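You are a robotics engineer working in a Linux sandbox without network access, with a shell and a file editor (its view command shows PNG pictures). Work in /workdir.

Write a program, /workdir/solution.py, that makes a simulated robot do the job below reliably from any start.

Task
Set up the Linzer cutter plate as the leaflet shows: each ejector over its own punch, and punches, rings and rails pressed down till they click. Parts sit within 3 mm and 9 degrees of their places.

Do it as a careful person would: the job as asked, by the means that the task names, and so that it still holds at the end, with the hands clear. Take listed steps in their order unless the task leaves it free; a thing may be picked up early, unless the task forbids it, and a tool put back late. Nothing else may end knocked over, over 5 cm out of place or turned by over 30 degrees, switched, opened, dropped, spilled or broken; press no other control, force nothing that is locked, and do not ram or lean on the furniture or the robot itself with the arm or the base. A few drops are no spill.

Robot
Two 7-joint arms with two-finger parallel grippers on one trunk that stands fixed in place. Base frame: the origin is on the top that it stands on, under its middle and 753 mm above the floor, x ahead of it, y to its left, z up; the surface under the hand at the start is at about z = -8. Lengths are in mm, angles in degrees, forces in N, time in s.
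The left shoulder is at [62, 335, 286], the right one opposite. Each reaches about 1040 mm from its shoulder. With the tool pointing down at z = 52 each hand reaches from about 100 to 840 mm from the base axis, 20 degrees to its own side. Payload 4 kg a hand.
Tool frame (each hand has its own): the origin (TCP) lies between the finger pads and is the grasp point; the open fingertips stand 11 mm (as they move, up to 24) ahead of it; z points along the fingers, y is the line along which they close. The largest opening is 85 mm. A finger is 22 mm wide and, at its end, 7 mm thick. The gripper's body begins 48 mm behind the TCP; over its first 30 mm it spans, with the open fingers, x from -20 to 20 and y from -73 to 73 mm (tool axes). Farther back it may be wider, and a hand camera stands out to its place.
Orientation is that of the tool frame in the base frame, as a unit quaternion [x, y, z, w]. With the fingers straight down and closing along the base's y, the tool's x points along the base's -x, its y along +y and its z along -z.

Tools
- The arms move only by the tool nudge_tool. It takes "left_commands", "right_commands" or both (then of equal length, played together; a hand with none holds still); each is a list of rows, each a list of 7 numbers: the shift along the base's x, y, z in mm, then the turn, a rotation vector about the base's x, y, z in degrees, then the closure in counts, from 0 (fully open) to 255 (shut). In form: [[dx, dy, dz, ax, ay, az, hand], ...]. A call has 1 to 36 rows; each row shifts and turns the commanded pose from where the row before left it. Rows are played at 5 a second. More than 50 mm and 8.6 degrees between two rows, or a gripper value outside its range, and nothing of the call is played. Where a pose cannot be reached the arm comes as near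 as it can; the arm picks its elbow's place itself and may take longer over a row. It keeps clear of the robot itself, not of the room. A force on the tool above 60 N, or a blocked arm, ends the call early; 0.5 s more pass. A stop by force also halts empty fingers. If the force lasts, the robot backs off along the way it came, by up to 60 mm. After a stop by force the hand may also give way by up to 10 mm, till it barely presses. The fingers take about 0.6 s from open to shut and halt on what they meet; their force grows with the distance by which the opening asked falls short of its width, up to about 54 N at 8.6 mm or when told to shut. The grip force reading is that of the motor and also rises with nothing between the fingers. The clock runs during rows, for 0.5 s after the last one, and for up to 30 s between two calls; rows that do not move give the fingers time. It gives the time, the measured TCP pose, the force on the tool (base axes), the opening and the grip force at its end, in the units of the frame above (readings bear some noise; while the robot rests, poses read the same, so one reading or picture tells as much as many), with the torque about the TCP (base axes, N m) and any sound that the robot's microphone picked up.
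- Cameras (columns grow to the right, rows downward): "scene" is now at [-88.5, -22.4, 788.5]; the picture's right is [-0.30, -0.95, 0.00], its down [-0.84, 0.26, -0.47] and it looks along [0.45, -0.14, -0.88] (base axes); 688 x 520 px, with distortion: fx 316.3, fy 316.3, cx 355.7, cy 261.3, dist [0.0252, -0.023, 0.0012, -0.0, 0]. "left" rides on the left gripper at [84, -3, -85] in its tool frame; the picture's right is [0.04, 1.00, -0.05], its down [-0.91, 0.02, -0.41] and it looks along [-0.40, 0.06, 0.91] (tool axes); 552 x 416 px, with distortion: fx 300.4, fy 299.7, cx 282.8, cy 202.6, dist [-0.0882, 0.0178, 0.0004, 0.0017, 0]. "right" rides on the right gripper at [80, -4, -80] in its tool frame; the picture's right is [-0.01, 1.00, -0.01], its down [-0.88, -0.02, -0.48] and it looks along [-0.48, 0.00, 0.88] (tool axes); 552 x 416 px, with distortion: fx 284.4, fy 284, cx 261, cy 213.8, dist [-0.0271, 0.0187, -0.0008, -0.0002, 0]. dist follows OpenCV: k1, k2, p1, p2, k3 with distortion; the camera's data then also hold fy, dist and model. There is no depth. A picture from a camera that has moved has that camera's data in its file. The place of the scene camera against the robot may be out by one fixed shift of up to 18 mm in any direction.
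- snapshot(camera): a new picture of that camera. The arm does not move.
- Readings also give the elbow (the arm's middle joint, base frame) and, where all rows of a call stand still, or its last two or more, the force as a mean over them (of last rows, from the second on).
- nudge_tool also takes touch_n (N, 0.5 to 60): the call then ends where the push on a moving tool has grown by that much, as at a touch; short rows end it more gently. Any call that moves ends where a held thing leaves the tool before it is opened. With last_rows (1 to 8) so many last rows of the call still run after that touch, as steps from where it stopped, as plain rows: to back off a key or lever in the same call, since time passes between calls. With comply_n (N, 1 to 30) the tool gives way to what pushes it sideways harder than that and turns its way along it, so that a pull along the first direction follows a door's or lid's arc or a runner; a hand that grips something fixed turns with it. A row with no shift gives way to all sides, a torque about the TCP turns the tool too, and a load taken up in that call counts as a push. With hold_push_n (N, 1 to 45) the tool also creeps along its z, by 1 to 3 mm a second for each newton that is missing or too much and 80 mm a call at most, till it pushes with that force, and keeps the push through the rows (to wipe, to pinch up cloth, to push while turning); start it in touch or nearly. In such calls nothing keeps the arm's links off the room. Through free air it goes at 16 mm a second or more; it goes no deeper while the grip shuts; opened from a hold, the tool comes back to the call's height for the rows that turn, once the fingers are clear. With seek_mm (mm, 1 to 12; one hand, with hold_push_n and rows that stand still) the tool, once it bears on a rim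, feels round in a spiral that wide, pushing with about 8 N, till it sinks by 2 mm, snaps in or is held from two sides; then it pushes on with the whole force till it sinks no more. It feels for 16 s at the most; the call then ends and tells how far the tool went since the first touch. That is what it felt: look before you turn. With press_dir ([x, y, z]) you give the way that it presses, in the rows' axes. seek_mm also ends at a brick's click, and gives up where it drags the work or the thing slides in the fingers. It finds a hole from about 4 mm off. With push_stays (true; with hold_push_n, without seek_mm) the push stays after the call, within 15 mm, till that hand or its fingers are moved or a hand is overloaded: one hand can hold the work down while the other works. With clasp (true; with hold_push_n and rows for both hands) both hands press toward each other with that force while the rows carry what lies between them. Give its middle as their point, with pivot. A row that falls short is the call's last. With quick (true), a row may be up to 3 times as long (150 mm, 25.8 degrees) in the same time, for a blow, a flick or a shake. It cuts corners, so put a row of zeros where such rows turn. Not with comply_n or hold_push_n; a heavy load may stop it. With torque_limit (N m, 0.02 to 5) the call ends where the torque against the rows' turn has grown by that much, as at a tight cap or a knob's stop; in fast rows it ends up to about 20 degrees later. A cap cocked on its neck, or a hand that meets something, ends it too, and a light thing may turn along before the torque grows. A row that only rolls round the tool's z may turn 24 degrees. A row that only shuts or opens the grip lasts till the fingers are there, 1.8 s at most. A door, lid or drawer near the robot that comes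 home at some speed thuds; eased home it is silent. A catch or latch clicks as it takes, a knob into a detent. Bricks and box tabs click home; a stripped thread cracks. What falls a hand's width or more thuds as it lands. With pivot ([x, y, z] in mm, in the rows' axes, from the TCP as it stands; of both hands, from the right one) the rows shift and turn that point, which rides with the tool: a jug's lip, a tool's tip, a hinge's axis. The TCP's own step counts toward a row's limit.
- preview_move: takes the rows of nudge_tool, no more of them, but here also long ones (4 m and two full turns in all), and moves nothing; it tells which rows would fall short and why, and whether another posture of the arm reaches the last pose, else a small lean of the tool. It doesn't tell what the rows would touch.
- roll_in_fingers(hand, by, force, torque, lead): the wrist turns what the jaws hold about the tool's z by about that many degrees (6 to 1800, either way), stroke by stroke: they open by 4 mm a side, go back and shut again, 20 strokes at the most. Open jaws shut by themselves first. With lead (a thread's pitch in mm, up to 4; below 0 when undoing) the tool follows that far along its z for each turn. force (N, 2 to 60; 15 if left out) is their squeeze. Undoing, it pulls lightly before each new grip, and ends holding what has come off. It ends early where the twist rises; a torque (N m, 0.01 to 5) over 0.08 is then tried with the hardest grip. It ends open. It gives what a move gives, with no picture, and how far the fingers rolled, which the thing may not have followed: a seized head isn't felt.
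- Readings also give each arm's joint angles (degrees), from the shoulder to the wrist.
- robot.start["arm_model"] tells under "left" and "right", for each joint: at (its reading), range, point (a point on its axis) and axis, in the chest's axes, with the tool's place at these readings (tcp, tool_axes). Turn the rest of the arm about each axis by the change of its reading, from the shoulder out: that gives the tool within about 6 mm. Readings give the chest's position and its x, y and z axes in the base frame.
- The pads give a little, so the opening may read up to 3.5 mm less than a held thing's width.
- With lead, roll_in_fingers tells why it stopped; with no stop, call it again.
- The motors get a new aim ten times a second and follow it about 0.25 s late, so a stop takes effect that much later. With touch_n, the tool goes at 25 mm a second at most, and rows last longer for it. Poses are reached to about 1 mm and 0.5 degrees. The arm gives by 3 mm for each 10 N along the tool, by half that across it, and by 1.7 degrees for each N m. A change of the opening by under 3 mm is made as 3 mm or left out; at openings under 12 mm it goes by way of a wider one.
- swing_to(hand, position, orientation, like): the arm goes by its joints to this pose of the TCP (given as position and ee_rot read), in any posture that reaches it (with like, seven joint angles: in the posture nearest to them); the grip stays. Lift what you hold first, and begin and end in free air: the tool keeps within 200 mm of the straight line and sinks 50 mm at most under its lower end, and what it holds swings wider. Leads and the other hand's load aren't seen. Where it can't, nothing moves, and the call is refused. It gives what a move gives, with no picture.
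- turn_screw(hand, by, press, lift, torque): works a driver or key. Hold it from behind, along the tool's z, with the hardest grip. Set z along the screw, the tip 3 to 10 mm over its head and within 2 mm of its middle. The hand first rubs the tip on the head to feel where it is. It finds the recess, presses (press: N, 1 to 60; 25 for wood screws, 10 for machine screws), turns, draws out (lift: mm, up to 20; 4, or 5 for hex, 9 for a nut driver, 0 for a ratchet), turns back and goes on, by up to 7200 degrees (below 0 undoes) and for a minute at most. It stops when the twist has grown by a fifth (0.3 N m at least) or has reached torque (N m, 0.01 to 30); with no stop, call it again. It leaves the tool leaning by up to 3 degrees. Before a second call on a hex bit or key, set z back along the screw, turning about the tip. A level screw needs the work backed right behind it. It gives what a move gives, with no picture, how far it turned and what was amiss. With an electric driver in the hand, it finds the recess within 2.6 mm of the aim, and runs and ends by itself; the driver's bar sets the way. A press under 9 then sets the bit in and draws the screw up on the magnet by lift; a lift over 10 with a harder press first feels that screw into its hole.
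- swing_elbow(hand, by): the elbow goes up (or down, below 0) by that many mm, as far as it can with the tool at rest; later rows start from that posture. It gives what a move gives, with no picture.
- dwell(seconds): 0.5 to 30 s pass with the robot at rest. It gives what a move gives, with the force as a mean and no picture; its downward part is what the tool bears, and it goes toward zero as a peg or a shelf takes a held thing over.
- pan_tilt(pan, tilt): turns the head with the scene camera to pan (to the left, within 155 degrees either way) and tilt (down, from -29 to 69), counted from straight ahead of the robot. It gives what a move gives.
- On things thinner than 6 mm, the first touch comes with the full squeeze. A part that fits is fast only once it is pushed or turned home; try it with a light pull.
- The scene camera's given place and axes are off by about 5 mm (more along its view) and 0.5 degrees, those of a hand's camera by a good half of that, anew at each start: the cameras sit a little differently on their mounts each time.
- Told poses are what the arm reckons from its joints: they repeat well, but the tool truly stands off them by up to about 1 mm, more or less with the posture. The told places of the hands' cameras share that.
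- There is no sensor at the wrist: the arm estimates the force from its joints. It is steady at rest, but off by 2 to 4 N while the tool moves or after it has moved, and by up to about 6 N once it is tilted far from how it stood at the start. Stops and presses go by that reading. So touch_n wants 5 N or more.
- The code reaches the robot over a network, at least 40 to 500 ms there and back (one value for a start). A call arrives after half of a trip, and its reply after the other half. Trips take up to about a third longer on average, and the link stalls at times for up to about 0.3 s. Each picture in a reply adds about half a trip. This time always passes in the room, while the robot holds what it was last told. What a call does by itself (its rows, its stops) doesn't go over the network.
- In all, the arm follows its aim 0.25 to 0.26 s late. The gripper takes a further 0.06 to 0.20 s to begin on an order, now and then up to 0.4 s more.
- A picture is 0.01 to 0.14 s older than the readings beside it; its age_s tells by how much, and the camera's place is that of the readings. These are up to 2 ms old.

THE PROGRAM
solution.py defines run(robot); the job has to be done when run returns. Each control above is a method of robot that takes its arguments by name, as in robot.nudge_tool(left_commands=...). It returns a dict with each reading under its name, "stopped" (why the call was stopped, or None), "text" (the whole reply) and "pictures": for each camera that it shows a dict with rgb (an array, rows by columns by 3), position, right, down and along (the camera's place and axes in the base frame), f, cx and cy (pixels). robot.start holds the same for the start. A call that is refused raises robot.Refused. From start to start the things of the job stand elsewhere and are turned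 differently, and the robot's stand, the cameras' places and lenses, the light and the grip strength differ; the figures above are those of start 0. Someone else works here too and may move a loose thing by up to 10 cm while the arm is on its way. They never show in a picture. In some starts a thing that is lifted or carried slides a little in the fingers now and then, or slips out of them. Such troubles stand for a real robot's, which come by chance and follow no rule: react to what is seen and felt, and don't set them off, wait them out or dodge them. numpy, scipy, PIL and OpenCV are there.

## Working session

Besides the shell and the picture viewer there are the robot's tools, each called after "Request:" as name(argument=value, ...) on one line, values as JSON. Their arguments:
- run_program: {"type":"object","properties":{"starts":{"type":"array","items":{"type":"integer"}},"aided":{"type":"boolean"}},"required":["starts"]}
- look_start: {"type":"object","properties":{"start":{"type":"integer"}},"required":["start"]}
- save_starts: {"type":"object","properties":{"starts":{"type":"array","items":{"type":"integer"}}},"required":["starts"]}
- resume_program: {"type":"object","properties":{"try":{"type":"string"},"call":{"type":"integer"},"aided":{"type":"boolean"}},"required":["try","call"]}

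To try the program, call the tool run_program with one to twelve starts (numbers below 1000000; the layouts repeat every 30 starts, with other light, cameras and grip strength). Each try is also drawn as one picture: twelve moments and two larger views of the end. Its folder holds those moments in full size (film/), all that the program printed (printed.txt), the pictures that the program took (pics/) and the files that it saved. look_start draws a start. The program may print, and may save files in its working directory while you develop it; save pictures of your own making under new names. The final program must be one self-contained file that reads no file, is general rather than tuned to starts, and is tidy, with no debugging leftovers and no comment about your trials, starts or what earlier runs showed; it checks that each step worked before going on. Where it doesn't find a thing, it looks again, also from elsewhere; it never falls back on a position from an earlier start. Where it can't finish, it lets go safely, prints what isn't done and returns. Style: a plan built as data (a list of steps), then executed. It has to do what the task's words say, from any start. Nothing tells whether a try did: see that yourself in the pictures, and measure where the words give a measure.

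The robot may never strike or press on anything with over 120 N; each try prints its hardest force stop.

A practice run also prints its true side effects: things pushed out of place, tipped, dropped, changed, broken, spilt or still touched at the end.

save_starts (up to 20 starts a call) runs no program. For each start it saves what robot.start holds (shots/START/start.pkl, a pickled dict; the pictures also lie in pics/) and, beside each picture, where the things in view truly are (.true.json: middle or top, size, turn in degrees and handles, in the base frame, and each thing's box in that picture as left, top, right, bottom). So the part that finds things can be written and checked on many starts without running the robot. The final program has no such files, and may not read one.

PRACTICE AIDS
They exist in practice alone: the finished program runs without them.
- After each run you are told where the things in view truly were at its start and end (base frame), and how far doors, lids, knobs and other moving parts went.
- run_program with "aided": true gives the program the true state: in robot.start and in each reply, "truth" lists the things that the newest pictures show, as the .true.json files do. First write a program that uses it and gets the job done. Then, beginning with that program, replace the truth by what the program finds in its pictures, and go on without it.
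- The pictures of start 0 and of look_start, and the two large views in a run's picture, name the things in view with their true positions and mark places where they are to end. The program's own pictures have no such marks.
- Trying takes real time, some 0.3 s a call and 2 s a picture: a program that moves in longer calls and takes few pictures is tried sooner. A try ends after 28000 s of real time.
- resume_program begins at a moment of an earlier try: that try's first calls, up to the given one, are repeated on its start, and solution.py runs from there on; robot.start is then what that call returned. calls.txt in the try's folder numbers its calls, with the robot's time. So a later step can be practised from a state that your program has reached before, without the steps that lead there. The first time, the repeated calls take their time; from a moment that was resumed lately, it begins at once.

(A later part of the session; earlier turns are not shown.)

```bash
cd /workdir; cat src/e_match.py src/g_arm.py
```

```text
# --------------------------------------------------------------------------- matching shapes to pictures

CHANCE = 0.35  # the belief in an edge below which it counts against a match


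def belief(contrast):
    return contrast ** 2 / (contrast ** 2 + 6.0)


def nearest_edges(view, pixels, normals, reach):
    """Offset to the likeliest picture edge along each normal, and the belief in it."""
    offsets = np.arange(-np.ceil(reach) - 0.5, np.ceil(reach) + 1, 0.5)
    profile = view.contrast(pixels, normals, offsets)
    left, mid, right = profile[:, :-2], profile[:, 1:-1], profile[:, 2:]
    merit = np.sqrt(mid) * belief(mid) * (mid >= left) * (mid > right) * np.exp(-(offsets[1:-1] / reach) ** 2)
    best = np.arange(len(pixels)), merit.argmax(1)
    bend = np.minimum(left[best] + right[best] - 2 * mid[best], -1e-6)
    offset = offsets[1:-1][best[1]] + np.clip(0.25 * (left[best] - right[best]) / bend, -0.25, 0.25)
    return offset, belief(mid[best]) * (merit[best] > 0)


def adjust(sightings, spreads, reaches):
    """Fits parameters so that the shapes' edges lie on the pictures' edges.

    sightings(parameters) lists (shape, view, pose); such a pose may stretch its shape.
    `spreads` are the parameters' expected errors, `reaches` the search widths in pixels, one a round.
    """
    spreads = np.asarray(spreads, float)
    values = np.zeros(len(spreads))
    for reach in reaches:
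        rows, misses, weights = [], [], []
        variants = [sightings(values + step) for step in 0.01 * np.eye(len(values))]
        for k, (shape, view, at) in enumerate(sightings(values)):
            index, pixels, normals, lengths = view.edges(shape, at)
            if len(index):
                miss, trust = nearest_edges(view, pixels, normals, reach)
                moved = np.array([apply(variant[k][2], shape.points[index]) for variant in variants])
                rows.append(((view.project(moved) - pixels) * normals).sum(-1).T * 100)
                misses.append(miss)
                weights.append(trust * np.minimum(lengths, 6) / 6)
        if not rows:
            break
        rows, misses, weights = np.vstack(rows), np.concatenate(misses), np.concatenate(weights)
        step = np.zeros(len(values))
        for _ in range(3):
            w = weights / (1 + ((misses - rows @ step) / (0.35 * reach)) ** 2)
            step = np.linalg.solve((rows.T * w) @ rows + np.diag(spreads ** -2),
                                   rows.T @ (w * misses) - values / spreads ** 2)
        values = values + step
    return values


def varied(shape, at, values):
    """The pose shifted by the first three values and turned about the shape's middle by the next three."""
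    return shifted(turned(at, turn(values[3:6]), apply(at, shape.middle)), values[:3])


def fit(shape, views, start, spreads=(5, 5, 3, 8, 8, 15), reaches=(4, 3, 2, 1.5, 1.5)):
    values = adjust(lambda v: with_views(shape, views, varied(shape, start, v)), spreads, reaches)
    return varied(shape, start, values)


def refit(part, views, spreads, reaches):
    """A resting part's pose, refined. If it stands nearly upright, it stands quite upright."""
    at, spreads = part.pose, np.array(spreads, float)
    if abs(part.tilt - 90) > 83:
        at = turned(at, turn_onto(at[:3, 2], Z * at[2, 2]), part.middle + Z * part.shape.height / 2)
        spreads[3:5] = 0.01
    return fit(part.shape, views, at, spreads, reaches)


def reconciled(views, match):
    """The pictures, their cameras shifted sideways by the little that makes them agree on the match."""
    def sightings(values):
        return [(match.shape, view, shifted(varied(match.shape, match.pose, values), view.told[:3, 0] * slip))
                for view, slip in zip(views, values[6:])]

    views = [copy(view) for view in views]
    for view, slip in zip(views, adjust(sightings, [5, 5, 3, 8, 8, 15] + [0.7] * len(views), (6, 4, 3, 2, 1.5))[6:]):
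        view.told = view.told @ pose(-slip * X)
    return views


def with_views(shape, views, at):
    return [(shape, view, at) for view in views]


class Match(Thing):
    """How well the pictures bear out a pose.

    `share` is the part of its edges that they show and `evidence` their sum. `merit` compares matches
    at different places; it is low where just some long lines fit and the shape's ends do not show.
    """

    def __init__(self, shape, views, at):
        super().__init__("match", shape, at)
        totals = np.zeros((2, 2))
        for view in views:
            index, pixels, normals, lengths = view.edges(shape, at)
            if len(index):
                offset, trust = nearest_edges(view, pixels, normals, 1.5)
                lengths = lengths / overlap(pixels, normals, lengths)
                scores = np.array([lengths, lengths * (trust * np.exp(-(offset / 1.5) ** 2) - CHANCE)])
                totals += [scores.sum(1), scores @ shape.crosswise[index]]
        (self.length, self.evidence), (end_length, end_evidence) = totals
        self.share = (self.evidence + CHANCE * self.length) / (self.length + 1)
        self.merit = min((self.share - CHANCE) * self.length ** 0.25, end_evidence / np.sqrt(end_length + 20) / 3)


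def overlap(pixels, normals, lengths):
    """How many model edges fall together at each of these edge points."""
    a, b = cKDTree(pixels).query_pairs(lengths.max() + 1, output_type="ndarray").T
    apart = pixels[a] - pixels[b]
    across, along = (apart * normals[a]).sum(1), (apart * normals[a, ::-1] * [1, -1]).sum(1)
    common = np.clip((lengths[a] + lengths[b]) / 2 - abs(along), 0, np.minimum(lengths[a], lengths[b]))
    common *= np.exp(-(across / 1.8) ** 2) * (normals[a] * normals[b]).sum(1) ** 8
    return 1 + (np.bincount(a, common, len(pixels)) + np.bincount(b, common, len(pixels))) / (lengths + 1e-6)


def edge_maps(view, middle, half, step, directions=12):
    """Evidence for edges of each direction, on a level grid about the middle."""
    cells = np.arange(-half, half + 1) * step
    points = middle + grid(cells, cells, [0])
    pixels = view.project(points)
    shown = view.shows(pixels)
    maps = np.zeros((directions, len(points)), np.float32)
    if shown.any():
        rates = np.array([view.project(points[shown] + axis) - pixels[shown] for axis in (X, Y)])
        slack = 0.6 * step * np.median(norm(rates))
        offsets = np.linspace(-slack, slack, int(1.5 * slack) + 2)
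        for k, way in enumerate(polar(1, np.arange(directions) * 180 / directions)):
            normals = unit(np.tensordot(way, rates, 1)[:, ::-1] * [1, -1])
            maps[k, shown] = belief(view.contrast(pixels[shown], normals, offsets).max(1)) - CHANCE
    return maps.reshape(directions, len(cells), len(cells))


def scan(guesses, views, reach, step):
    """Slides each guess (shape, pose) over the table. Gives (evidence, shape, pose) at its best place, best first."""
    middles = np.array([apply(at, shape.middle) for shape, at in guesses])
    middle, count = middles.mean(0), int(reach / step)
    rim = int((1.5 * max(shape.radius for shape, _ in guesses) + norm(middles - middle).max()) / step)
    scores = np.zeros((len(guesses), 2 * count + 1, 2 * count + 1), np.float32)
    for view in views:
        maps, eye = edge_maps(view, middle, count + rim, step), view.eye
        if not maps.any():
            continue
        windows = np.lib.stride_tricks.sliding_window_view(maps, scores.shape[1:], axis=(1, 2))
        for score, (shape, at) in zip(scores, guesses):
            index = shape.visible((eye - at[:3, 3]) @ at[:3, :3])
            rays = apply(at, [shape.points[index], shape.points[index] + shape.along[index]]) - eye
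            near, far = (eye - middle + rays * (middle[2] - eye[2]) / rays[..., 2:])[..., :2]
            bins = np.round(heading((far - near).T) * len(maps) / 180).astype(int) % len(maps)
            i, j = np.clip(np.round(near / step).astype(int) + rim, 0, 2 * rim).T
            score += np.tensordot(np.float32(norm(far - near) * shape.length[index]), windows[bins, i, j], 1)
    shifts = (np.array(np.unravel_index(scores.reshape(len(scores), -1).argmax(1), scores.shape[1:])).T - count) * step
    found = [(score.max(), shape, shifted(at, [*shift, 0])) for score, (shape, at), shift in zip(scores, guesses, shifts)]
    return sorted(found, key=lambda entry: -entry[0])


# --------------------------------------------------------------------------- arms

JOINT_GIVE = np.array([0.065] * 4 + [0.2] * 3)  # degrees by which each joint yields to 1 N m
TOOL_GIVE = 0.27  # mm by which the tool yields on top of that to 1 N along it


class Trouble(Exception):
    """A step went wrong in a way that a fresh look and a new attempt may mend."""


class Lost(Trouble):
    """The part at hand is not where it was thought to be."""


class Blocked(Trouble):
    """The hand has no clear way from where it is."""


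class Slack(Trouble):
    """The part stands in the seat, but the seat does not take hold of it."""


class Linkage:
    """An arm's kinematics, from the model that the robot tells."""

    def __init__(self, model, chest):
        self.points, self.axes = np.array(model["point"]) + chest, unit(model["axis"])
        self.tcp, self.tool = np.array(model["tcp"]) + chest, np.array(model["tool_axes"]).T
        self.low, self.high = np.array(model["range"]).T
        self.tcp, self.tool, self.points, self.axes = (v[0] for v in self.forward(-np.array([model["at"]])))
        self.shoulder = np.r_[self.points[0, :2], self.points[1, 2]]
        self.upper, self.fore, self.hand = np.diff([*self.points[1::2, 2], self.tcp[2]])

    def forward(self, postures):
        """TCP positions, tool axes, joint points and joint axes for rows of joint angles."""
        rotation, shift, points, axes = np.tile(np.eye(3), (len(postures), 1, 1)), 0.0, [], []
        for point, axis, angles in zip(self.points, self.axes, np.transpose(postures)):
            points.append(rotation @ point + shift)
            axes.append(rotation @ axis)
            rotation = rotation @ turn(angles[:, None] * axis)
            shift = points[-1] - rotation @ point
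        return rotation @ self.tcp + shift, rotation @ self.tool, np.stack(points, 1), np.stack(axes, 1)

    def tools(self, postures):
        return [pose(*pair) for pair in zip(*self.forward(postures)[:2])]

    def follow(self, postures, goal, rounds=7):
        """Bends each posture by the least that reaches the goal; keeps those within the joints' ranges."""
        for _ in range(rounds):
            tcp, tool, points, axes = self.forward(postures)
            error = np.c_[(goal[:3, 3] - tcp) / 300, np.radians(turn_vector(goal[:3, :3] @ tool.transpose(0, 2, 1)))]
            rates = np.concatenate([np.cross(axes, tcp[:, None] - points) / 300, axes], axis=2)
            step = rates @ np.linalg.solve(rates.transpose(0, 2, 1) @ rates + 1e-4 * np.eye(6), error[..., None])
            postures = postures + np.clip(np.degrees(step[..., 0]), -20, 20)
        return postures[(abs(error).max(1) < 0.004) & (self.room(postures).min(1) > 1.5)]

    def trace(self, posture, path):
        """The postures that the arm takes when its tool is led along the path; None if a joint runs out."""
        postures = [posture[None]]
        for tool in path:
            postures.append(self.follow(postures[-1], tool, 4))
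            if not len(postures[-1]):
                return None
        return np.vstack(postures)

    def raised(self, posture, tool, rise):
        """The tool pose and posture after as much of the rise as is in reach."""
        for share in (1, 0.6, 0.3):
            top = shifted(tool, Z * rise * share)
            for bent in self.follow(posture[None], top):
                if self.room(bent)[3] > 12:
                    return top, bent
        return tool, posture

    def sweep(self, first, last, bulge):
        """Postures, a row apart, in which the wrist turns evenly while the TCP goes round the shoulder.

        The bulge takes the TCP farther from the shoulder in the middle of its way.
        """
        ends = self.forward(np.array([first, last]))[0] - self.shoulder

        def postures(count):
            radius, bearing, height = np.linspace(*np.c_[norm(ends[:, :2]), heading(ends.T), ends[:, 2]], count).T
            radius = radius + bulge * np.sin(np.linspace(0, np.pi, count))
            line, rows = np.c_[polar(radius, bearing), height] + self.shoulder, np.linspace(first, last, count)
            for _ in range(8):
                tcp, _, points, axes = self.forward(rows)
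                rates = np.cross(axes, tcp[:, None] - points)[:, :4]
                step = rates @ np.linalg.solve(rates.transpose(0, 2, 1) @ rates + 3000 * np.eye(3), (line - tcp)[..., None])
                rows[:, :4] = np.clip(rows[:, :4] + np.degrees(step[..., 0]), self.low[:4] + 3, self.high[:4] - 3)
            return rows

        tcp, tool = self.forward(postures(40))[:2]
        turning = norm(turn_vector(tool[1:] @ tool[:-1].transpose(0, 2, 1))).max() / 8.2
        return postures(int(39 * max(turning, norm(np.diff(tcp, axis=0)).max() / 40)) + 2)

    def pressing(self, posture, tool, force):
        """The pose to aim at so that the yielding arm stays at the tool pose and pushes straight down."""
        tcp, _, points, axes = (v[0] for v in self.forward(posture[None]))
        levers = np.cross(axes, tcp - points)
        bends = -JOINT_GIVE * force * levers[:, 2] / 1000
        return pose(tool[:3, 3] + np.radians(bends) @ levers - TOOL_GIVE * force * Z, turn(bends @ axes) @ tool[:3, :3])

    def room(self, postures):
        return np.minimum(postures - self.low, self.high - postures)

    def postures(self, goal):
        """Postures that reach the goal, with the elbow swung to several sides."""
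        reach = goal[:3, 3] - self.hand * goal[:3, 2] - self.shoulder
        span, way = norm(reach), unit(reach)
        if not 225 < span < self.upper + self.fore - 8:
            return np.empty((0, 7))
        along = (span ** 2 + self.upper ** 2 - self.fore ** 2) / (2 * span)
        up = unit(Z - way * way[2])
        swings = polar(np.sqrt(self.upper ** 2 - along ** 2), np.repeat([-45, -30, -15, 0, 15, 30, 45], 4))
        elbows = way * along + swings @ [up, np.cross(way, up)]
        flips = [np.resize([1, 1, -1, -1], len(elbows)), 1, np.resize([1, -1], len(elbows))]
        frame, angles = np.tile(np.eye(3), (len(elbows), 1, 1)), []
        for limb, flip in zip([elbows, reach - elbows, goal[None, :3, 2]], flips):
            local = (unit(limb)[:, None] @ frame)[:, 0]
            angles += [heading(local.T * flip), flip * angle_between(local, Z)]
            frame = frame @ turn(angles[-2][:, None] * Z) @ turn(angles[-1][:, None] * Y)
        angles.append(heading((frame.transpose(0, 2, 1) @ goal[:3, :3] @ self.tool.T)[:, :, 0].T))
        return self.follow(np.transpose(angles) * np.sign(self.axes.sum(1)), goal, 4)

    def strain(self, postures):
        """Grows as postures near the joints' ends, straighten the wrist or swing the elbow aside."""
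        _, _, points, axes = self.forward(postures)
        cramped = (np.maximum(0, [30, 20, 30, 8, 30, 20, 40] - self.room(postures)) ** 2).sum(1) / 60
        return (cramped + 10 * axes[:, 3, 2] ** 2 + np.maximum(0, 18 - abs(postures[:, 5])) / 3
                + (postures[:, [0, 2, 4]] ** 2).sum(1) / 100 ** 2)

    def spine(self, postures, whole=False):
        """Points along the middle of the upper arm, forearm and wrist; the whole has the shoulder and hand, too."""
        tcp, _, points, _ = self.forward(postures)
        if whole:
            points = np.concatenate([points, (0.3 * points[:, -1] + 0.7 * tcp)[:, None]], axis=1)
        return np.concatenate([points[:, 2 - whole:], (points[:, 1:-1] + points[:, 2:]) / 2], axis=1)

    def apart(self, postures, points):
        """How near the arm's middle comes to the points in each posture."""
        return norm(self.spine(postures, True)[:, :, None] - points).min((1, 2))


class Arm:
    """One arm with its gripper and camera."""

    def __init__(self, robot, side, readings):
        self.robot, self.side, self.readings = robot, side, readings
        self.outward = 1 if side == "left" else -1
        self.linkage = Linkage(robot.start["arm_model"][side], np.array(robot.start["chest position"]))
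        self.mount, self.aim, self.closure = np.eye(4), self.tool, 0.0
        self.held, self.hold, self.clicks, self.pops = None, None, 0, 0
        self.told_camera = inverse(self.tool) @ View(robot.start["pictures"][side], self.mount).told

    def reading(self, name):
        return np.array(self.readings[f"{self.side}_{name}"], float)

    @property
    def tool(self):
        return pose(self.reading("position"), Rotation.from_quat(self.reading("ee_rot")).as_matrix())

    @property
    def posture(self):
        return self.reading("joint angles")

    @property
    def gap(self):
        return float(self.reading("finger_gap"))

    @property
    def load(self):
        """The held part, where it is now."""
        return Thing(self.held.name, self.held.shape, self.tool @ self.hold)

    def unload(self):
        self.held.pose, self.held = self.load.pose, None

    def heed(self, reply):
        """Takes in a reply's readings and sounds, and makes sure that a held part is still held."""
        self.readings.update(reply)
        sounds = " ".join(re.findall("heard:.*", reply["text"]))
        self.clicks += len(re.findall("snap|click", sounds))
        self.pops += sounds.count("pop")
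        if self.held and (self.gap < 8 or "left the tool" in reply["text"]):
            name, self.aim = self.held.name, self.tool
            self.unload()
            raise Lost(f"the {name} slipped out")
        return reply

    def look(self):
        picture = self.heed(self.robot.snapshot(camera=self.side))["pictures"][self.side]
        keep_view(self, picture)  # DEV
        return View(picture, self.mount, self.tool, self.gap)

    def looking_at(self, target, distance, bearing, slant):
        """The tool pose that puts the camera at this bearing from the target and this far off the vertical."""
        camera = self.told_camera @ self.mount
        ray = camera[:3, :3] @ unit([0, -0.2, 1])
        lean = np.degrees(np.arctan2(-ray[0], ray[2])) - slant
        rotation = turn(Z * (bearing + 180)) @ turn(Y * lean) @ DOWN
        return pose(target - rotation @ (camera[:3, 3] + distance * ray), rotation)

    def rows(self, path, stride=45.0):
        rows = []
        for a, b in zip([self.aim] + path, path):
            step = np.r_[b[:3, 3] - a[:3, 3], turn_vector(b[:3, :3] @ a[:3, :3].T)]
            count = int(max(1, np.ceil(norm(step[:3]) / stride), np.ceil(norm(step[3:]) / 8.4)))
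            rows += [[*map(float, step / count), self.closure]] * count
        return rows

    def play(self, rows, **options):
        return self.heed(self.robot.nudge_tool(**{f"{self.side}_commands": rows}, **options))

    def can_follow(self, path):
        rows = self.rows(path)
        while len(rows) > 36:
            pairs = [np.array(rows[i:i + 2]) for i in range(0, len(rows), 2)]
            rows = [[*map(float, pair[:, :6].sum(0)), self.closure] for pair in pairs]
        reply = self.robot.preview_move(**{f"{self.side}_commands": rows})
        if "fall short" in reply["text"]: log("preview", reply["text"][:200])  # DEV
        return "fall short" not in reply["text"]

    def move(self, *path, stride=45.0, **options):
        """Moves along straight lines through the poses. Gives the reason if it was stopped."""
        rows = self.rows(list(path), stride)
        for first in range(0, len(rows), 36):
            reply = self.play(rows[first:first + 36], **options)
            if reply["stopped"]:
                self.aim = self.tool
                if "left the tool" in reply["text"] and len(path) == 1:
                    return self.move(*path, stride=stride, **options)
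                return reply["stopped"]
        self.aim = path[-1]
        return None

    def shift(self, by, **options):
        return self.move(shifted(self.aim, by), **options)

    def settle(self, goal, within=0.25):
        """Moves to the goal and takes out what the joints' friction leaves of the way."""
        self.move(goal, stride=10)
        for _ in range(4):
            shift, twist = goal[:3, 3] - self.tool[:3, 3], goal[:3, :3] @ self.tool[:3, :3].T
            if norm(shift[:2]) < within and norm(turn_vector(twist)) < 1.2 * within or norm(shift) > 5:
                break
            self.move(pose(self.aim[:3, 3] + 0.9 * shift, twist @ self.aim[:3, :3]))

    def seek(self):
        """Feels round under a light push till the held part sinks into its seat."""
        self.play([[0.0] * 6 + [self.closure]] * 5, hold_push_n=9, press_dir=[0, 0, -1], seek_mm=2.5)
        self.aim = shifted(self.tool, -Z * TOOL_GIVE * max(0.0, self.reading("force")[2]))
        self.move(self.tool)

    def press(self, most):
        """Builds up a straight downward push till something clicks or the fingers slip, and takes it off again.

        Tells whether it got through all its steps.
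        """
        start, posture, clicks, force = self.tool, self.posture, self.clicks, 0.0
        for wanted in (14, 23, 31, 37, most - 4, most, most):
            force += wanted - self.reading("force")[2]
            drift = (self.tool - start)[:3, 3] * [1, 1, 0]
            stopped = self.move(self.linkage.pressing(posture, shifted(start, -drift), min(force, wanted + 20)), stride=4)
            log("  press", wanted, round(force), "F", self.reading("force"), "drift", (self.tool - start)[:3, 3], self.gap, self.clicks > clicks)  # DEV
            ended = stopped or self.clicks > clicks or self.miss(start)[0] > 3.0
            if ended:
                break
        self.move(start, stride=8)
        return not ended

    def swing(self, goal, posture):
        try:
            reply = self.robot.swing_to(hand=self.side, position=goal[:3, 3].tolist(), like=posture.tolist(),
                                        orientation=Rotation.from_matrix(goal[:3, :3]).as_quat().tolist())
        except self.robot.Refused as refusal:
            log("refused", refusal)  # DEV
            raise Blocked(f"the {self.side} arm cannot get there") from refusal
        stopped = self.heed(reply)["stopped"]
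        self.aim = self.tool if stopped else goal
        return stopped

    def set_gap(self, gap):
        self.closure = 255.0 if gap <= 0 else closure_for(gap)
        self.play([[0.0] * 6 + [self.closure]])

    def miss(self, goal):
        """How far the tool is from the goal: mm, degrees."""
        return norm(goal[:3, 3] - self.tool[:3, 3]), norm(turn_vector(goal[:3, :3] @ self.tool[:3, :3].T))
```

```bash
cd /workdir; cat src/h_world.py src/i_scout.py
```

```text
# --------------------------------------------------------------------------- free space

class Space:
    """What stands on the table, and moves that keep clear of it."""

    def __init__(self, robot):
        self.robot = robot
        readings = dict(robot.start)
        self.arms = [Arm(robot, side, readings) for side in ("left", "right")]
        self.floor, self.scale = -5.0, 1.0
        self.plate = self.leaflet = None
        self.boards, self.parts, self.clutter, self.doubted = [], [], [], []
        self.berths, self.parked = {}, {}
        post = slab(110, 110, 330, 50)
        mast = Shape([(circle(75, 12), 0, 850, False, False)], 50)
        self.posts = [Thing("arm's foot", post, pose(arm.linkage.shoulder * [1, 1, 0] - 20 * Z)) for arm in self.arms]
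        self.posts.append(Thing("mast", mast, pose(-20 * Z)))

    def things(self, but=()):
        everything = [self.plate, self.leaflet, *self.boards, *self.parts, *self.posts]
        but = [*but, *(arm.held for arm in self.arms)]
        return [thing for thing in everything if thing not in but and thing and thing.pose is not None]

    def other(self, arm):
        return self.arms[arm is self.arms[0]]

    def clearance(self, points, but=(), enough=40.0):
        """The least distance from the points to any thing, the table, or the walls behind and left of it."""
        least = min(enough, points[:, 2].min() - self.floor)
        low, high = points.min(0), points.max(0)
        for thing in self.things(but) + self.clutter:
            if norm(np.clip(thing.middle, low, high) - thing.middle) < thing.shape.radius + enough:
                local = apply(inverse(thing.pose), points)
                least = min(least, thing.shape.distance(local).min())
        if self.leaflet:
            right = self.leaflet.pose[:3, 0]
            offsets = points - self.leaflet.middle
            to_wall = max(662, 55 + (self.leaflet.middle - self.arms[0].linkage.shoulder) @ right)
            least = min(least, to_wall + (offsets @ right).min(), 90 - (offsets @ np.cross(Z, right)).max())
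        return least

    def hand_clearance(self, arm, tool, gap=None, but=()):
        points = gripper_skin(round(arm.gap if gap is None else gap))
        if arm.held and gap is None:
            points = np.vstack([points, apply(arm.hold, arm.held.sketch.points)])
        return self.clearance(apply(tool, points), but)

    def limb_clearance(self, arm, postures, but):
        return self.clearance(arm.linkage.spine(np.atleast_2d(postures)).reshape(-1, 3), but, 70) - 48

    def limbs_clear(self, arm, postures):
        """Whether the arm keeps off the room and the other arm on its way through these postures."""
        other, postures = self.other(arm), np.vstack([arm.posture, postures])
        apart = arm.linkage.apart(postures, other.linkage.spine(other.posture[None], True)[0])
        return (apart.min() > min(140, apart[0] - 8, apart[-1] - 8) and self.limb_clearance(arm, postures, self.posts)
                > min(8.0, self.limb_clearance(arm, postures[[0, -1]], self.posts) - 4))

    def best_posture(self, arm, goal, near=None, margin=8):
        """The most comfortable posture for the goal and its cost, or (None, inf)."""
        postures = arm.linkage.postures(goal)
        if len(postures):
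            costs = arm.linkage.strain(postures)
            if near is not None:
                costs += abs(postures - near).max(1) / 90 + 4 * (postures[:, 5] * near[5] < -300)
            if self.other(arm) in self.parked:
                costs += np.maximum(0, 215 - arm.linkage.apart(postures, self.parked[self.other(arm)])) ** 2 / 300
            for k in np.argsort(costs):
                if self.limb_clearance(arm, postures[k], self.posts[:2]) > margin:
                    return postures[k], costs[k]
        return None, np.inf

    def reach(self, arm, first, last, near=None):
        """The best posture for the first pose, and the cost of going on straight from there to the last."""
        posture, cost = self.best_posture(arm, first, near, 15)
        if posture is not None:
            for bent in arm.linkage.follow(posture[None], last):
                if self.limb_clearance(arm, bent, self.posts[:2]) > 10:
                    return posture, cost + max(0, 12 - arm.linkage.room(bent).min()) ** 2 / 8
        return None, np.inf

    def route(self, arm, goal, posture):
        """The lowest clear way: straight up, across, and straight down. Gives the poses and postures across."""
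        start = arm.tool
        margin = min(14.0, self.hand_clearance(arm, start) + 6, self.hand_clearance(arm, goal) + 6)
        for rise, bulge in sorted(grid((0, 25, 50, 85, 130, 190), (0, 60, -60, 130, -130)), key=lambda way: abs(way).sum()):
            level = min(start[2, 3], goal[2, 3]) + rise
            (up, first), (over, last) = (arm.linkage.raised(q, end, max(level - end[2, 3], rise / 3))
                                         for q, end in ((arm.posture, start), (posture, goal)))
            sweep = arm.linkage.sweep(first, last, bulge)
            path = arm.linkage.tools(sweep)
            path[0], path[-1] = up, over
            needed = margin
            if rise + abs(bulge) > 100:
                needed = max(5.0, min(margin, self.hand_clearance(arm, up) - 3, self.hand_clearance(arm, over) - 3))
            if self.limbs_clear(arm, sweep) and all(self.hand_clearance(arm, tool) > needed for tool in path):
                return path, sweep
            if rise in (50, 190) and not bulge: _LOG[rise] = ("limbs", self.limbs_clear(arm, sweep), round(self.limb_clearance(arm, sweep, self.posts)), "margin", round(needed), [round(self.hand_clearance(arm, tool)) for tool in path[::3]])  # DEV
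        log("blocked", arm.side, start[:3, 3].round(), goal[:3, 3].round(), arm.posture.round(), posture.round(), _LOG[50], _LOG[190])  # DEV
        raise Blocked(f"the {arm.side} hand has no clear way")

    def park(self, arm):
        """Takes the hand up and as far out to its own side as there is room, unless it is there."""
        if arm not in self.berths:
            for bearing in np.arange(70, -31, -10) * arm.outward:
                spot = arm.linkage.shoulder[:2] + polar(360, bearing)
                self.berths[arm] = pose([*spot, self.floor + 220], turn(Z * (bearing + 180)) @ DOWN)
                if self.hand_clearance(arm, self.berths[arm], 85) > 35:
                    break
        if arm.miss(self.berths[arm])[0] > 60:
            self.travel(arm, self.berths[arm], alone=False)
        self.parked[arm] = arm.linkage.spine(arm.posture[None], True)[0]

    def travel(self, arm, goal, alone=True):
        """Takes the hand through free air to the goal; the other hand first makes way if it is to be alone.

        Where there is no direct way, the arm draws in, and if need be turns its wrist over there.
        """
        if alone:
            self.park(self.other(arm))
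        posture, _ = self.best_posture(arm, goal, arm.posture)
        if posture is None:
            raise Trouble(f"the {arm.side} hand cannot reach there")
        for roll, bend, twist in (arm.posture[4:], posture[4:]):
            try:
                return self.go(arm, goal, posture)
            except Blocked:
                log("detour")  # DEV
                drawn_in = np.array([30 * arm.outward, 12, 0, 103, roll, np.copysign(60, bend), twist])
                self.go(arm, arm.linkage.tools(drawn_in[None])[0], drawn_in)
        return self.go(arm, goal, posture)

    def go(self, arm, goal, posture):
        """Leads the tool along its route if the arm then ends in about that posture; else drives the joints."""
        arm.aim = arm.tool
        path, sweep = self.route(arm, goal, posture)
        led = arm.linkage.trace(arm.posture, path + [goal])
        if (led is not None and led[-1, 5] * posture[5] > -300 and self.limbs_clear(arm, led)
                and np.diff(arm.linkage.strain(np.array([posture, led[-1]]))) < 3 and arm.can_follow(path + [goal])):
            stopped = arm.move(*path, goal)
            log("travel", arm.side, goal[:3, 3], len(path), posture.round(), (arm.posture - posture).round(), abs(arm.posture - led[-1]).max().round())  # DEV
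        else:
            log("travel by joints", arm.side, goal[:3, 3], len(path), arm.posture.round(), posture.round(), None if led is None else (led[-1].round(), self.limbs_clear(arm, led)))  # DEV
            stopped = arm.move(path[0])
            for k in np.linspace(0, len(path) - 1, len(path) // 10 + 2).astype(int)[1:]:
                stopped = stopped or arm.swing(path[k], sweep[k])
            stopped = stopped or arm.move(goal)
        if stopped or arm.miss(goal)[0] > 5 or arm.miss(goal)[1] > 2.5:
            arm.aim = arm.tool
            raise Trouble(f"the {arm.side} hand did not get there")


# --------------------------------------------------------------------------- finding things

BEVEL = 0.7  # rounded edges make a slab look this much lower than it is
LEAST_MERIT = {"punch": 0.5, "ejector": 0.9, "ring": 0.8, "rail": 0.6}  # of a match that is taken for the part
HOLLOW = 0.075  # unevenness of shading between that of a flat end face and that of a hollow one


def strongest(matches):
    return max(matches, key=lambda match: match.evidence)


def stretched(at, percent):
    return at @ np.diag([*(1 + np.ones(3) * percent / 100), 1])


class Scout(Space):
    """Finds the things on the table in the cameras' pictures."""

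    def watch(self, arm, target, distance, bearing, slant):
        """Takes a picture of the target from a comfortable viewpoint near the one asked for."""
        options = grid([0, 20, -20, 45, -45, 80, -80, 120, -120, 180], [0, 15, -15, 30], [0, 40, 90])
        least, viewpoint = 70.0, None
        for cost, (swing, lean, back) in sorted(zip(abs(options) @ [0.2, 0.3, 0.16], options.tolist())):
            if cost + 5 > least:
                break
            goal = arm.looking_at(target, distance + back, bearing + swing, slant + lean)
            if self.hand_clearance(arm, goal) > 15:
                cost += self.best_posture(arm, goal)[1]
                if cost < least:
                    least, viewpoint = cost, goal
        if viewpoint is None:
            raise Trouble(f"the {arm.side} camera cannot get a view of the place")
        self.travel(arm, viewpoint)
        return arm.look().without([arm.load] if arm.held else [])

    def search_plate(self, views, centres, reach, step, scales, turns):
        """The best match of the plate, and its scale."""
        shapes, found, matches = [plate_shape(scale, spacing=12) for scale in scales], [], []
        for centre in centres:
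            guesses = [(shape, pose([*centre, self.floor], turn(Z * a))) for shape in shapes for a in turns]
            found += scan(guesses, views, reach, step)[:3]
        for _, shape, at in sorted(found, key=lambda entry: -entry[0])[:6]:
            values = adjust(lambda v: with_views(shape, views, stretched(varied(shape, at, v), v[6])),
                            [10, 10, 0.1, 0.01, 0.01, 5, 3], [4, 3, 2, 1.5])
            scale = shape.height / DECK * (1 + values[6] / 100)
            matches.append(Match(plate_shape(scale), views, varied(shape, at, values)))
        return strongest(matches)

    def find_plate_and_leaflet(self):
        for pan in (0, 25, -25, None):
            view = View(self.robot.snapshot(camera="scene")["pictures"]["scene"], np.eye(4))
            match = self.search_plate([view], grid([370], range(-450, 451, 300)), 160, 5,
                                      (0.93, 1.0, 1.07), range(-180, 0, 5))
            if match.share > 0.65:
                break
            if pan is None:
                raise Trouble("the plate is nowhere to be seen")
            self.robot.pan_tilt(pan=pan, tilt=62)
        self.plate, self.scale = Thing("plate", match.shape, match.pose), match.shape.height / DECK
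        self.find_leaflet(view)

    def find_leaflet(self, view):
        """Finds the leaflet by its foot, where wood gives way to white paper behind the plate."""
        blue = np.log(cv2.GaussianBlur(view.rgb[..., 2].astype(np.float32), (0, 0), 0.7) + 10)
        band = grid(range(-200, 201, 10), [-8, -4, 4, 8], [0])
        feet = [self.plate.pose @ pose([x, y, 0], turn(Z * a))
                for x, y, a in grid(range(-100, 101, 20), range(80, 260, 3), range(-24, 25, 2))]
        tones = lookup(blue, view.project(np.array([apply(foot, band) for foot in feet]))).reshape(len(feet), -1, 4)
        steps = np.clip(tones[..., 2:].min(2) - tones[..., :2].max(2), 0, 0.5).sum(1)
        self.leaflet = Thing("leaflet", slab(470, 350, 6), feet[steps.argmax()] @ pose(rotation=turn(54 * X)) @ pose(175 * Y))

    def calibrate(self, arm, views):
        """Fits the hand camera's mount, the plate's pose and the kit's scale to pictures of plate and fingers."""
        shape, turns = self.plate.shape, heading(self.plate.pose[:3, 0]) + np.arange(-4, 5, 2)
        start = self.search_plate(views, [self.plate.middle[:2]], 40, 4, [self.scale], turns).pose
        pads, tips = pad_model(views[0].gap)
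        fingers = [(pads, view.unmasked(), view.tool @ tips) for view in views[::2]]

        def sightings(values, more):
            undo = inverse(pose(values[7:10], turn(values[10:])))
            seen = with_views(shape, views, stretched(varied(shape, start, values), values[6])) + more
            return [(body, view, view.pose @ undo @ inverse(view.pose) @ at) for body, view, at in seen]

        for more, reaches in (([], (12, 9, 6, 4, 3, 2)), (fingers, (4, 3, 2, 1.5, 1.5))):
            values = adjust(lambda v: sightings(v, more), [9, 9, 9, 0.01, 0.01, 3, 3, 4, 4, 4, 1, 1, 1], reaches)
            arm.mount[:] = arm.mount @ pose(values[7:10], turn(values[10:]))
            start, self.scale = varied(shape, start, values), self.scale * (1 + values[6] / 100)
            shape = plate_shape(self.scale)
            log("calib", arm.side, start[:3, 3], round(self.scale, 4), arm.mount[:3, 3], turn_vector(arm.mount[:3, :3]), round(Match(shape, views, start).share, 2))  # DEV
        if Match(shape, views, start).share < 0.5:
            raise Trouble(f"the {arm.side} camera does not show the plate where it should be")
        self.leaflet.pose = start @ inverse(self.plate.pose) @ self.leaflet.pose
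        self.plate.shape, self.plate.pose, self.floor = shape, start, start[2, 3] + BEVEL

    def check_plate(self, views):
        """Refines the plate's pose from close pictures. Tells whether they show it there."""
        views = [view.without(self.things([self.plate, *self.boards])) for view in views]
        at = fit(self.plate.shape, views, self.plate.pose, (2, 2, 0.7, 0.01, 0.01, 0.7), (9, 6, 4, 2, 1.5))
        match = Match(self.plate.shape, views, at)
        log("plate", round(match.share, 2), round(match.length), match.middle - self.plate.middle, turn_vector(at[:3, :3] @ self.plate.pose[:3, :3].T)[2].round(2))  # DEV
        keep(what="plate", name="plate", pose=at, count=1)  # DEV
        if match.share > 0.6:
            self.move_plate(at)
        return match.share > 0.6

    def move_plate(self, at):
        for part in self.parts:
            if part.seated:
                part.pose = at @ inverse(self.plate.pose) @ part.pose
        self.plate.pose = at

    def find_plate_again(self, arm):
        before, home = self.plate.pose, heading(arm.linkage.shoulder - self.plate.middle)
        views = [self.watch(arm, self.plate.middle, 280, home + swing, 15) for swing in (130, 230)]
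        turns = heading(before[:3, 0]) + np.arange(-45, 46, 3)
        self.move_plate(self.search_plate(views, [before[:2, 3]], 130, 4, [self.scale], turns).pose)
        if not self.check_plate(views):
            self.move_plate(before)
            if not self.check_plate(views):
                raise Trouble("the plate is nowhere to be seen")

    def sweep_side(self, arm, slant):
        """Overlapping pictures of the table, from the plate out to the arm's own side."""
        targets = grid([335], self.plate.middle[1] + np.arange(40, 521, 120) * arm.outward, [self.floor])
        return [self.watch(arm, target, 310, 90 * arm.outward, slant) for target in targets]

    def look_round(self):
        """Photographs the table on either side of the plate, and calibrates both hand cameras on the way."""
        views, scales = [], []
        for arm in self.arms[::-1]:
            home = heading(arm.linkage.shoulder - self.plate.middle)
            own = [self.watch(arm, self.plate.middle, distance, home + swing * arm.outward, slant)
                   for distance, swing, slant in ((200, 130, 25), (260, 50, 15))]
            own += self.sweep_side(arm, 0)
            self.calibrate(arm, own)
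            views, scales = views + own, scales + [self.scale]
        self.scale = np.mean(scales)
        return views

    def find_board(self, views, side):
        def board(width, spacing=8.0):
            return slab(width, width, 0.047 * width, spacing)

        centre, matches = self.plate.pose @ pose([300 * side, -30, 0]), []
        shapes = [board(width, 14) for width in range(225, 300, 8)]
        guesses = [(shape, centre @ pose(rotation=turn(Z * a))) for shape in shapes for a in np.arange(-45, 45, 2.5)]
        for _, shape, at in scan(guesses, views, 130, 5)[:6]:
            values = adjust(lambda v: with_views(shape, views, stretched(varied(shape, at, v), v[6])),
                            [8, 8, 0.5, 0.01, 0.01, 3, 3], [6, 4, 3, 2, 1.5])
            width = np.ptp(shape.outline) * (1 + values[6] / 100)
            matches.append(Match(board(width), views, varied(shape, at, values)))
        best = strongest(matches)
        return [Thing("board", best.shape, shifted(best.pose, BEVEL * Z))] if best.share > 0.45 else []

    def check_boards(self, views):
        """Follows a board that has been moved, with the parts that lie on it."""
        views = [view.without(self.things(self.boards)) for view in views]
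        for board in self.boards:
            was = Match(board.shape, views, shifted(board.pose, -BEVEL * Z))
            if was.length > 600 and was.share < 0.45:
                guesses = [(board.shape, was.pose @ pose(rotation=turn(Z * a))) for a in range(-44, 45, 2)]
                best = strongest(Match(board.shape, views, fit(board.shape, views, at, (8, 8, 0.5, 0.01, 0.01, 3)))
                                 for _, _, at in scan(guesses, views, 112, 4)[:5])
                log("board", round(was.share, 2), round(best.share, 2), round(best.merit, 1), best.middle - was.middle)  # DEV
                if best.share > 0.55 and best.merit > 1:
                    for part in self.parts:
                        if part.pose is not None and board.shape.distance(apply(inverse(board.pose), [part.middle]) * [1, 1, 0]) <= 0:
                            part.pose = best.pose @ inverse(was.pose) @ part.pose
                    board.pose = shifted(best.pose, BEVEL * Z)

    def resting_poses(self, part, spot, reach):
        """How the part might lie near the spot: on the table, on a board or leaning on a board's edge."""
        supports, on_table = [], True
        for board in (self.plate, *self.boards):
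            local = apply(inverse(board.pose), [*spot, 0])[:2]
            beyond, side = max(zip(abs(local) - board.shape.outline[0], (0, 1)))
            on_table &= beyond > -reach
            if beyond < reach:
                supports.append((board.pose[2, 3] + board.shape.height, np.eye(3)))
            if -reach < beyond < reach + 15 and part.kind != "rail":
                hinge = np.cross(Z, board.pose[:3, side]) * np.sign(local[side])
                supports += [(self.floor, turn(hinge * lean)) for lean in (15, 28)]
        poses = []
        for level, lean in supports + [(self.floor, np.eye(3))] * int(on_table):
            for attitude in part.attitudes():
                at = pose(rotation=lean @ attitude) @ pose(-part.shape.middle)
                poses.append(shifted(at, [*spot, level - apply(at, part.shape.corners)[:, 2].min()]))
        return poses

    def best_match(self, part, views, spot, reach, step, *hints):
        views = [view for view in views if view.covers([*spot, self.floor + 20], part.shape.radius + reach)]
        guesses = [(part.sketch, at) for at in self.resting_poses(part, spot, reach)]
        starts = [*hints, *(at for _, _, at in scan(guesses, views, reach, step)[:8 if hints else 5])]
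        if part.kind == "rail":
            starts += [at @ turned(np.eye(4), turn(X * roll), part.shape.middle)
                       for at in starts[:3] for roll in (-60, -40, -20, 20, 40, 60)]
        return strongest(Match(part.shape, views, fit(part.shape, views, at)) for at in starts)

    def busy_map(self, views, centre, reaches):
        """A grid of spots on the table, and how busy the pictures are there, known things aside."""
        axes = [np.arange(c - r, c + r, 4.0) for c, r in zip(centre, reaches)]
        spots = grid(*axes, [self.floor + 20])
        total, count, flats = 0.0, 0.3, [self.plate, *self.boards]
        for view in views:
            seen = view.shows(view.project(spots)) & (norm(spots - view.eye) < 420)
            total, count = total + seen * view.without(self.things(), flats).busyness(spots), count + seen
        shape = [len(axis) for axis in axes]
        return spots[:, :2].reshape(*shape, 2), (total / count).reshape(shape)

    def find_parts(self, parts, views, centre, reaches):
        """Looks for the parts within the given reaches (along x and y) of the centre; sets the poses of those found."""
        for kind in ("rail", "ejector", "ring", "punch"):
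            wanted = [part for part in parts if part.kind == kind]
            if not wanted:
                continue
            if kind == "rail":
                tiles = [np.linspace(c - r + 75, c + r - 75, int(np.ceil(r / 75))) for c, r in zip(centre, reaches)]
                places, reach, step = grid(*tiles), 80, 4
            else:
                spots, busy = self.busy_map(views, centre, reaches)
                peaks = ndimage.gaussian_filter(busy, 2) - ndimage.percentile_filter(busy, 25, 25)
                tops = (peaks == ndimage.maximum_filter(peaks, 7)) & (peaks > 0.012)
                places, reach, step = spots[tops][np.argsort(-peaks[tops])][:8 if kind == "punch" else 20], 28, 2
            self.assign(wanted, views, list(places), reach, step)

    def assign(self, wanted, views, places, reach, step):
        """Gives each part the best match among the places, the surest first."""
        def merit(option):
            return option[0].merit / 2 ** sum(norm(option[0].middle - place) < 35 for place in self.doubted)

        matches, stale = {}, range(len(places))
        while wanted:
            clear = [view.without(self.things(self.boards), [self.plate]) for view in views]
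            for part in {part.name: part for part in wanted}.values():
                for k in stale:
                    matches[part.name, k] = self.best_match(part, clear, places[k], reach, step)
            options = [(match, part) for part in wanted for (name, _), match in matches.items() if name == part.name]
            for match, part in sorted(options, key=merit)[-1:]: log("assign", part.name, match.middle.round(), round(match.share, 2), round(match.merit, 1), [(round(m.share, 2), round(m.merit, 1)) for m in sorted([m for m, p in options if norm(m.middle - match.middle) > 20], key=lambda m: -m.merit)[:len(wanted) == 1]])  # DEV
            options = [option for option in options if merit(option) > LEAST_MERIT[option[1].kind]]
            if not options:
                return
            match, part = max(options, key=merit)
            part.pose, wanted = match.pose, [other for other in wanted if other is not part]
            stale = {k for (_, k), other in matches.items()
                     if part.shape.distance(apply(inverse(part.pose) @ other.pose, other.shape.points)).min() < 2}

    def survey(self):
        """Finds the plate, the boards and every part."""
        self.find_plate_and_leaflet()
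        views = self.look_round()
        orders = {order: Match(plate_shape(self.scale, order), views, self.plate.pose) for order in permutations(FIGURES)}
        self.pockets = max(orders, key=lambda order: orders[order].evidence)
        self.plate.shape = orders[self.pockets].shape
        self.boards = self.find_board(views, -1) + self.find_board(views, 1)
        self.clutter = [Thing("unsurveyed table", slab(400, 500, 90, 100), pose([335, self.plate.middle[1] - 770, self.floor]))]
        self.parts = [Part(kind, name, self.scale) for kind, name in KIT]
        self.find_parts(self.parts, views, [335, self.plate.middle[1]], [240, 540])

    def hollowness(self, part, views, at):
        """How unevenly shaded the upper end face of a punch in this pose is; None if no picture shows it."""
        face = widened(figure(part.figure), -1.5) * self.scale
        points = np.array([[*p, part.shape.height] for p in grid(*[np.arange(-15, 15, 0.5)] * 2)
                           if cv2.pointPolygonTest(face.astype(np.float32), p, False) > 0])
        spreads = []
        for view in views:
            pixels = view.project(apply(at, points))
            if 12 < angle_between(view.eye - at[:3, 3], at[:3, 2]) < 66 and view.shows(pixels).mean() > 0.9:
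                tones = np.log(lookup(view.rgb.mean(2).astype(np.float32), pixels) + 10)
                trend = points @ np.linalg.lstsq(points, tones, rcond=None)[0]
                spreads.append(np.std(tones - trend))
        return np.mean(spreads) if spreads else None

    def tell_ends(self, part, views):
        """Turns the part's pose so that its z points to its top: for a punch, that is the hollow cutting end."""
        if part.kind == "punch":
            ends = [self.hollowness(part, views, at) for at in (part.pose, part.pose @ part.flip)]
            log("ends", part.name, round(part.tilt), ends)  # DEV
            top, bottom = (HOLLOW if end is None else end for end in ends)
            flipped = bottom > top
        else:
            flipped = part.tilt > 90
        if flipped:
            part.pose = part.pose @ part.flip

    def inspect(self, arm, part, bearing):
        """Takes close pictures of the part and refines its pose. Gives the pictures, or None if it is gone."""
        target, distance, sides = part.middle, 160, [(bearing + 110, 30), (bearing - 70, 30)]
        if part.kind == "rail" or 50 < part.tilt < 130:
            across = np.cross(part.pose[:3, 0], Z) if part.kind == "rail" else part.pose[:3, 2]
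            distance, slant = (200, 22) if part.kind == "rail" else (160, 42)
            sides = [(heading(way), slant) for way in sorted((across, -across), key=lambda w: w[:2] @ polar(1, bearing))]
        views = [self.watch(arm, target, distance, *side) for side in sides]
        others = self.things([part, *self.boards])
        views = [view.without(others, [self.plate]) for view in views]
        rivals = [other for other in self.parts if other.kind == part.kind and other.name != part.name and not other.seated]
        views = reconciled(views, self.best_match(part, views, target[:2], 14, 1.5, part.pose))
        matches = {one: self.best_match(one, views, target[:2], 14, 1.5, part.pose) for one in (part, *rivals)}
        best = max(matches, key=lambda one: matches[one].merit * (1.1 if one is part else 1))
        log("inspect", part.name, arm.side, {one.name: (round(m.share, 2), round(m.merit, 2)) for one, m in matches.items()}, "moved", matches[best].middle - target, [round(Match(best.shape, [v], matches[best].pose).share, 2) for v in views])  # DEV
        keep(what="inspect", name=best.name, pose=matches[best].pose, count=2)  # DEV
        if matches[best].merit < LEAST_MERIT[part.kind]:
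            self.doubted.append(target)
            return None
        part.pose, best.pose = best.pose, matches[best].pose
        self.tell_ends(best, views)
        if best is not part:
            raise Trouble(f"what seemed the {part.name} is the {best.name}")
        return views

    def search_again(self, part, last_seen):
        """Looks for a part that is not where it was: first round that place, then all over the table."""
        part.pose = None
        if last_seen is not None:
            arm = self.nearest_arm(last_seen)
            centre = np.r_[last_seen[:2], self.floor]
            home = heading(arm.linkage.shoulder - centre)
            views = [self.watch(arm, centre, 270, home + swing, 18) for swing in (60, 180, 300)]
            self.check_boards(views)
            self.find_parts([part], views, centre[:2], [150, 150])
        if part.pose is None:
            views = [view for arm in self.arms for view in self.sweep_side(arm, 15)]
            self.find_parts([part], views, [335, self.plate.middle[1]], [280, 600])
        if part.pose is None:
            self.doubted.clear()
            raise Trouble(f"the {part.name} is nowhere to be seen")

    def nearest_arm(self, point):
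        return min(self.arms, key=lambda arm: abs(norm((point - arm.linkage.shoulder)[:2]) - 400))
```

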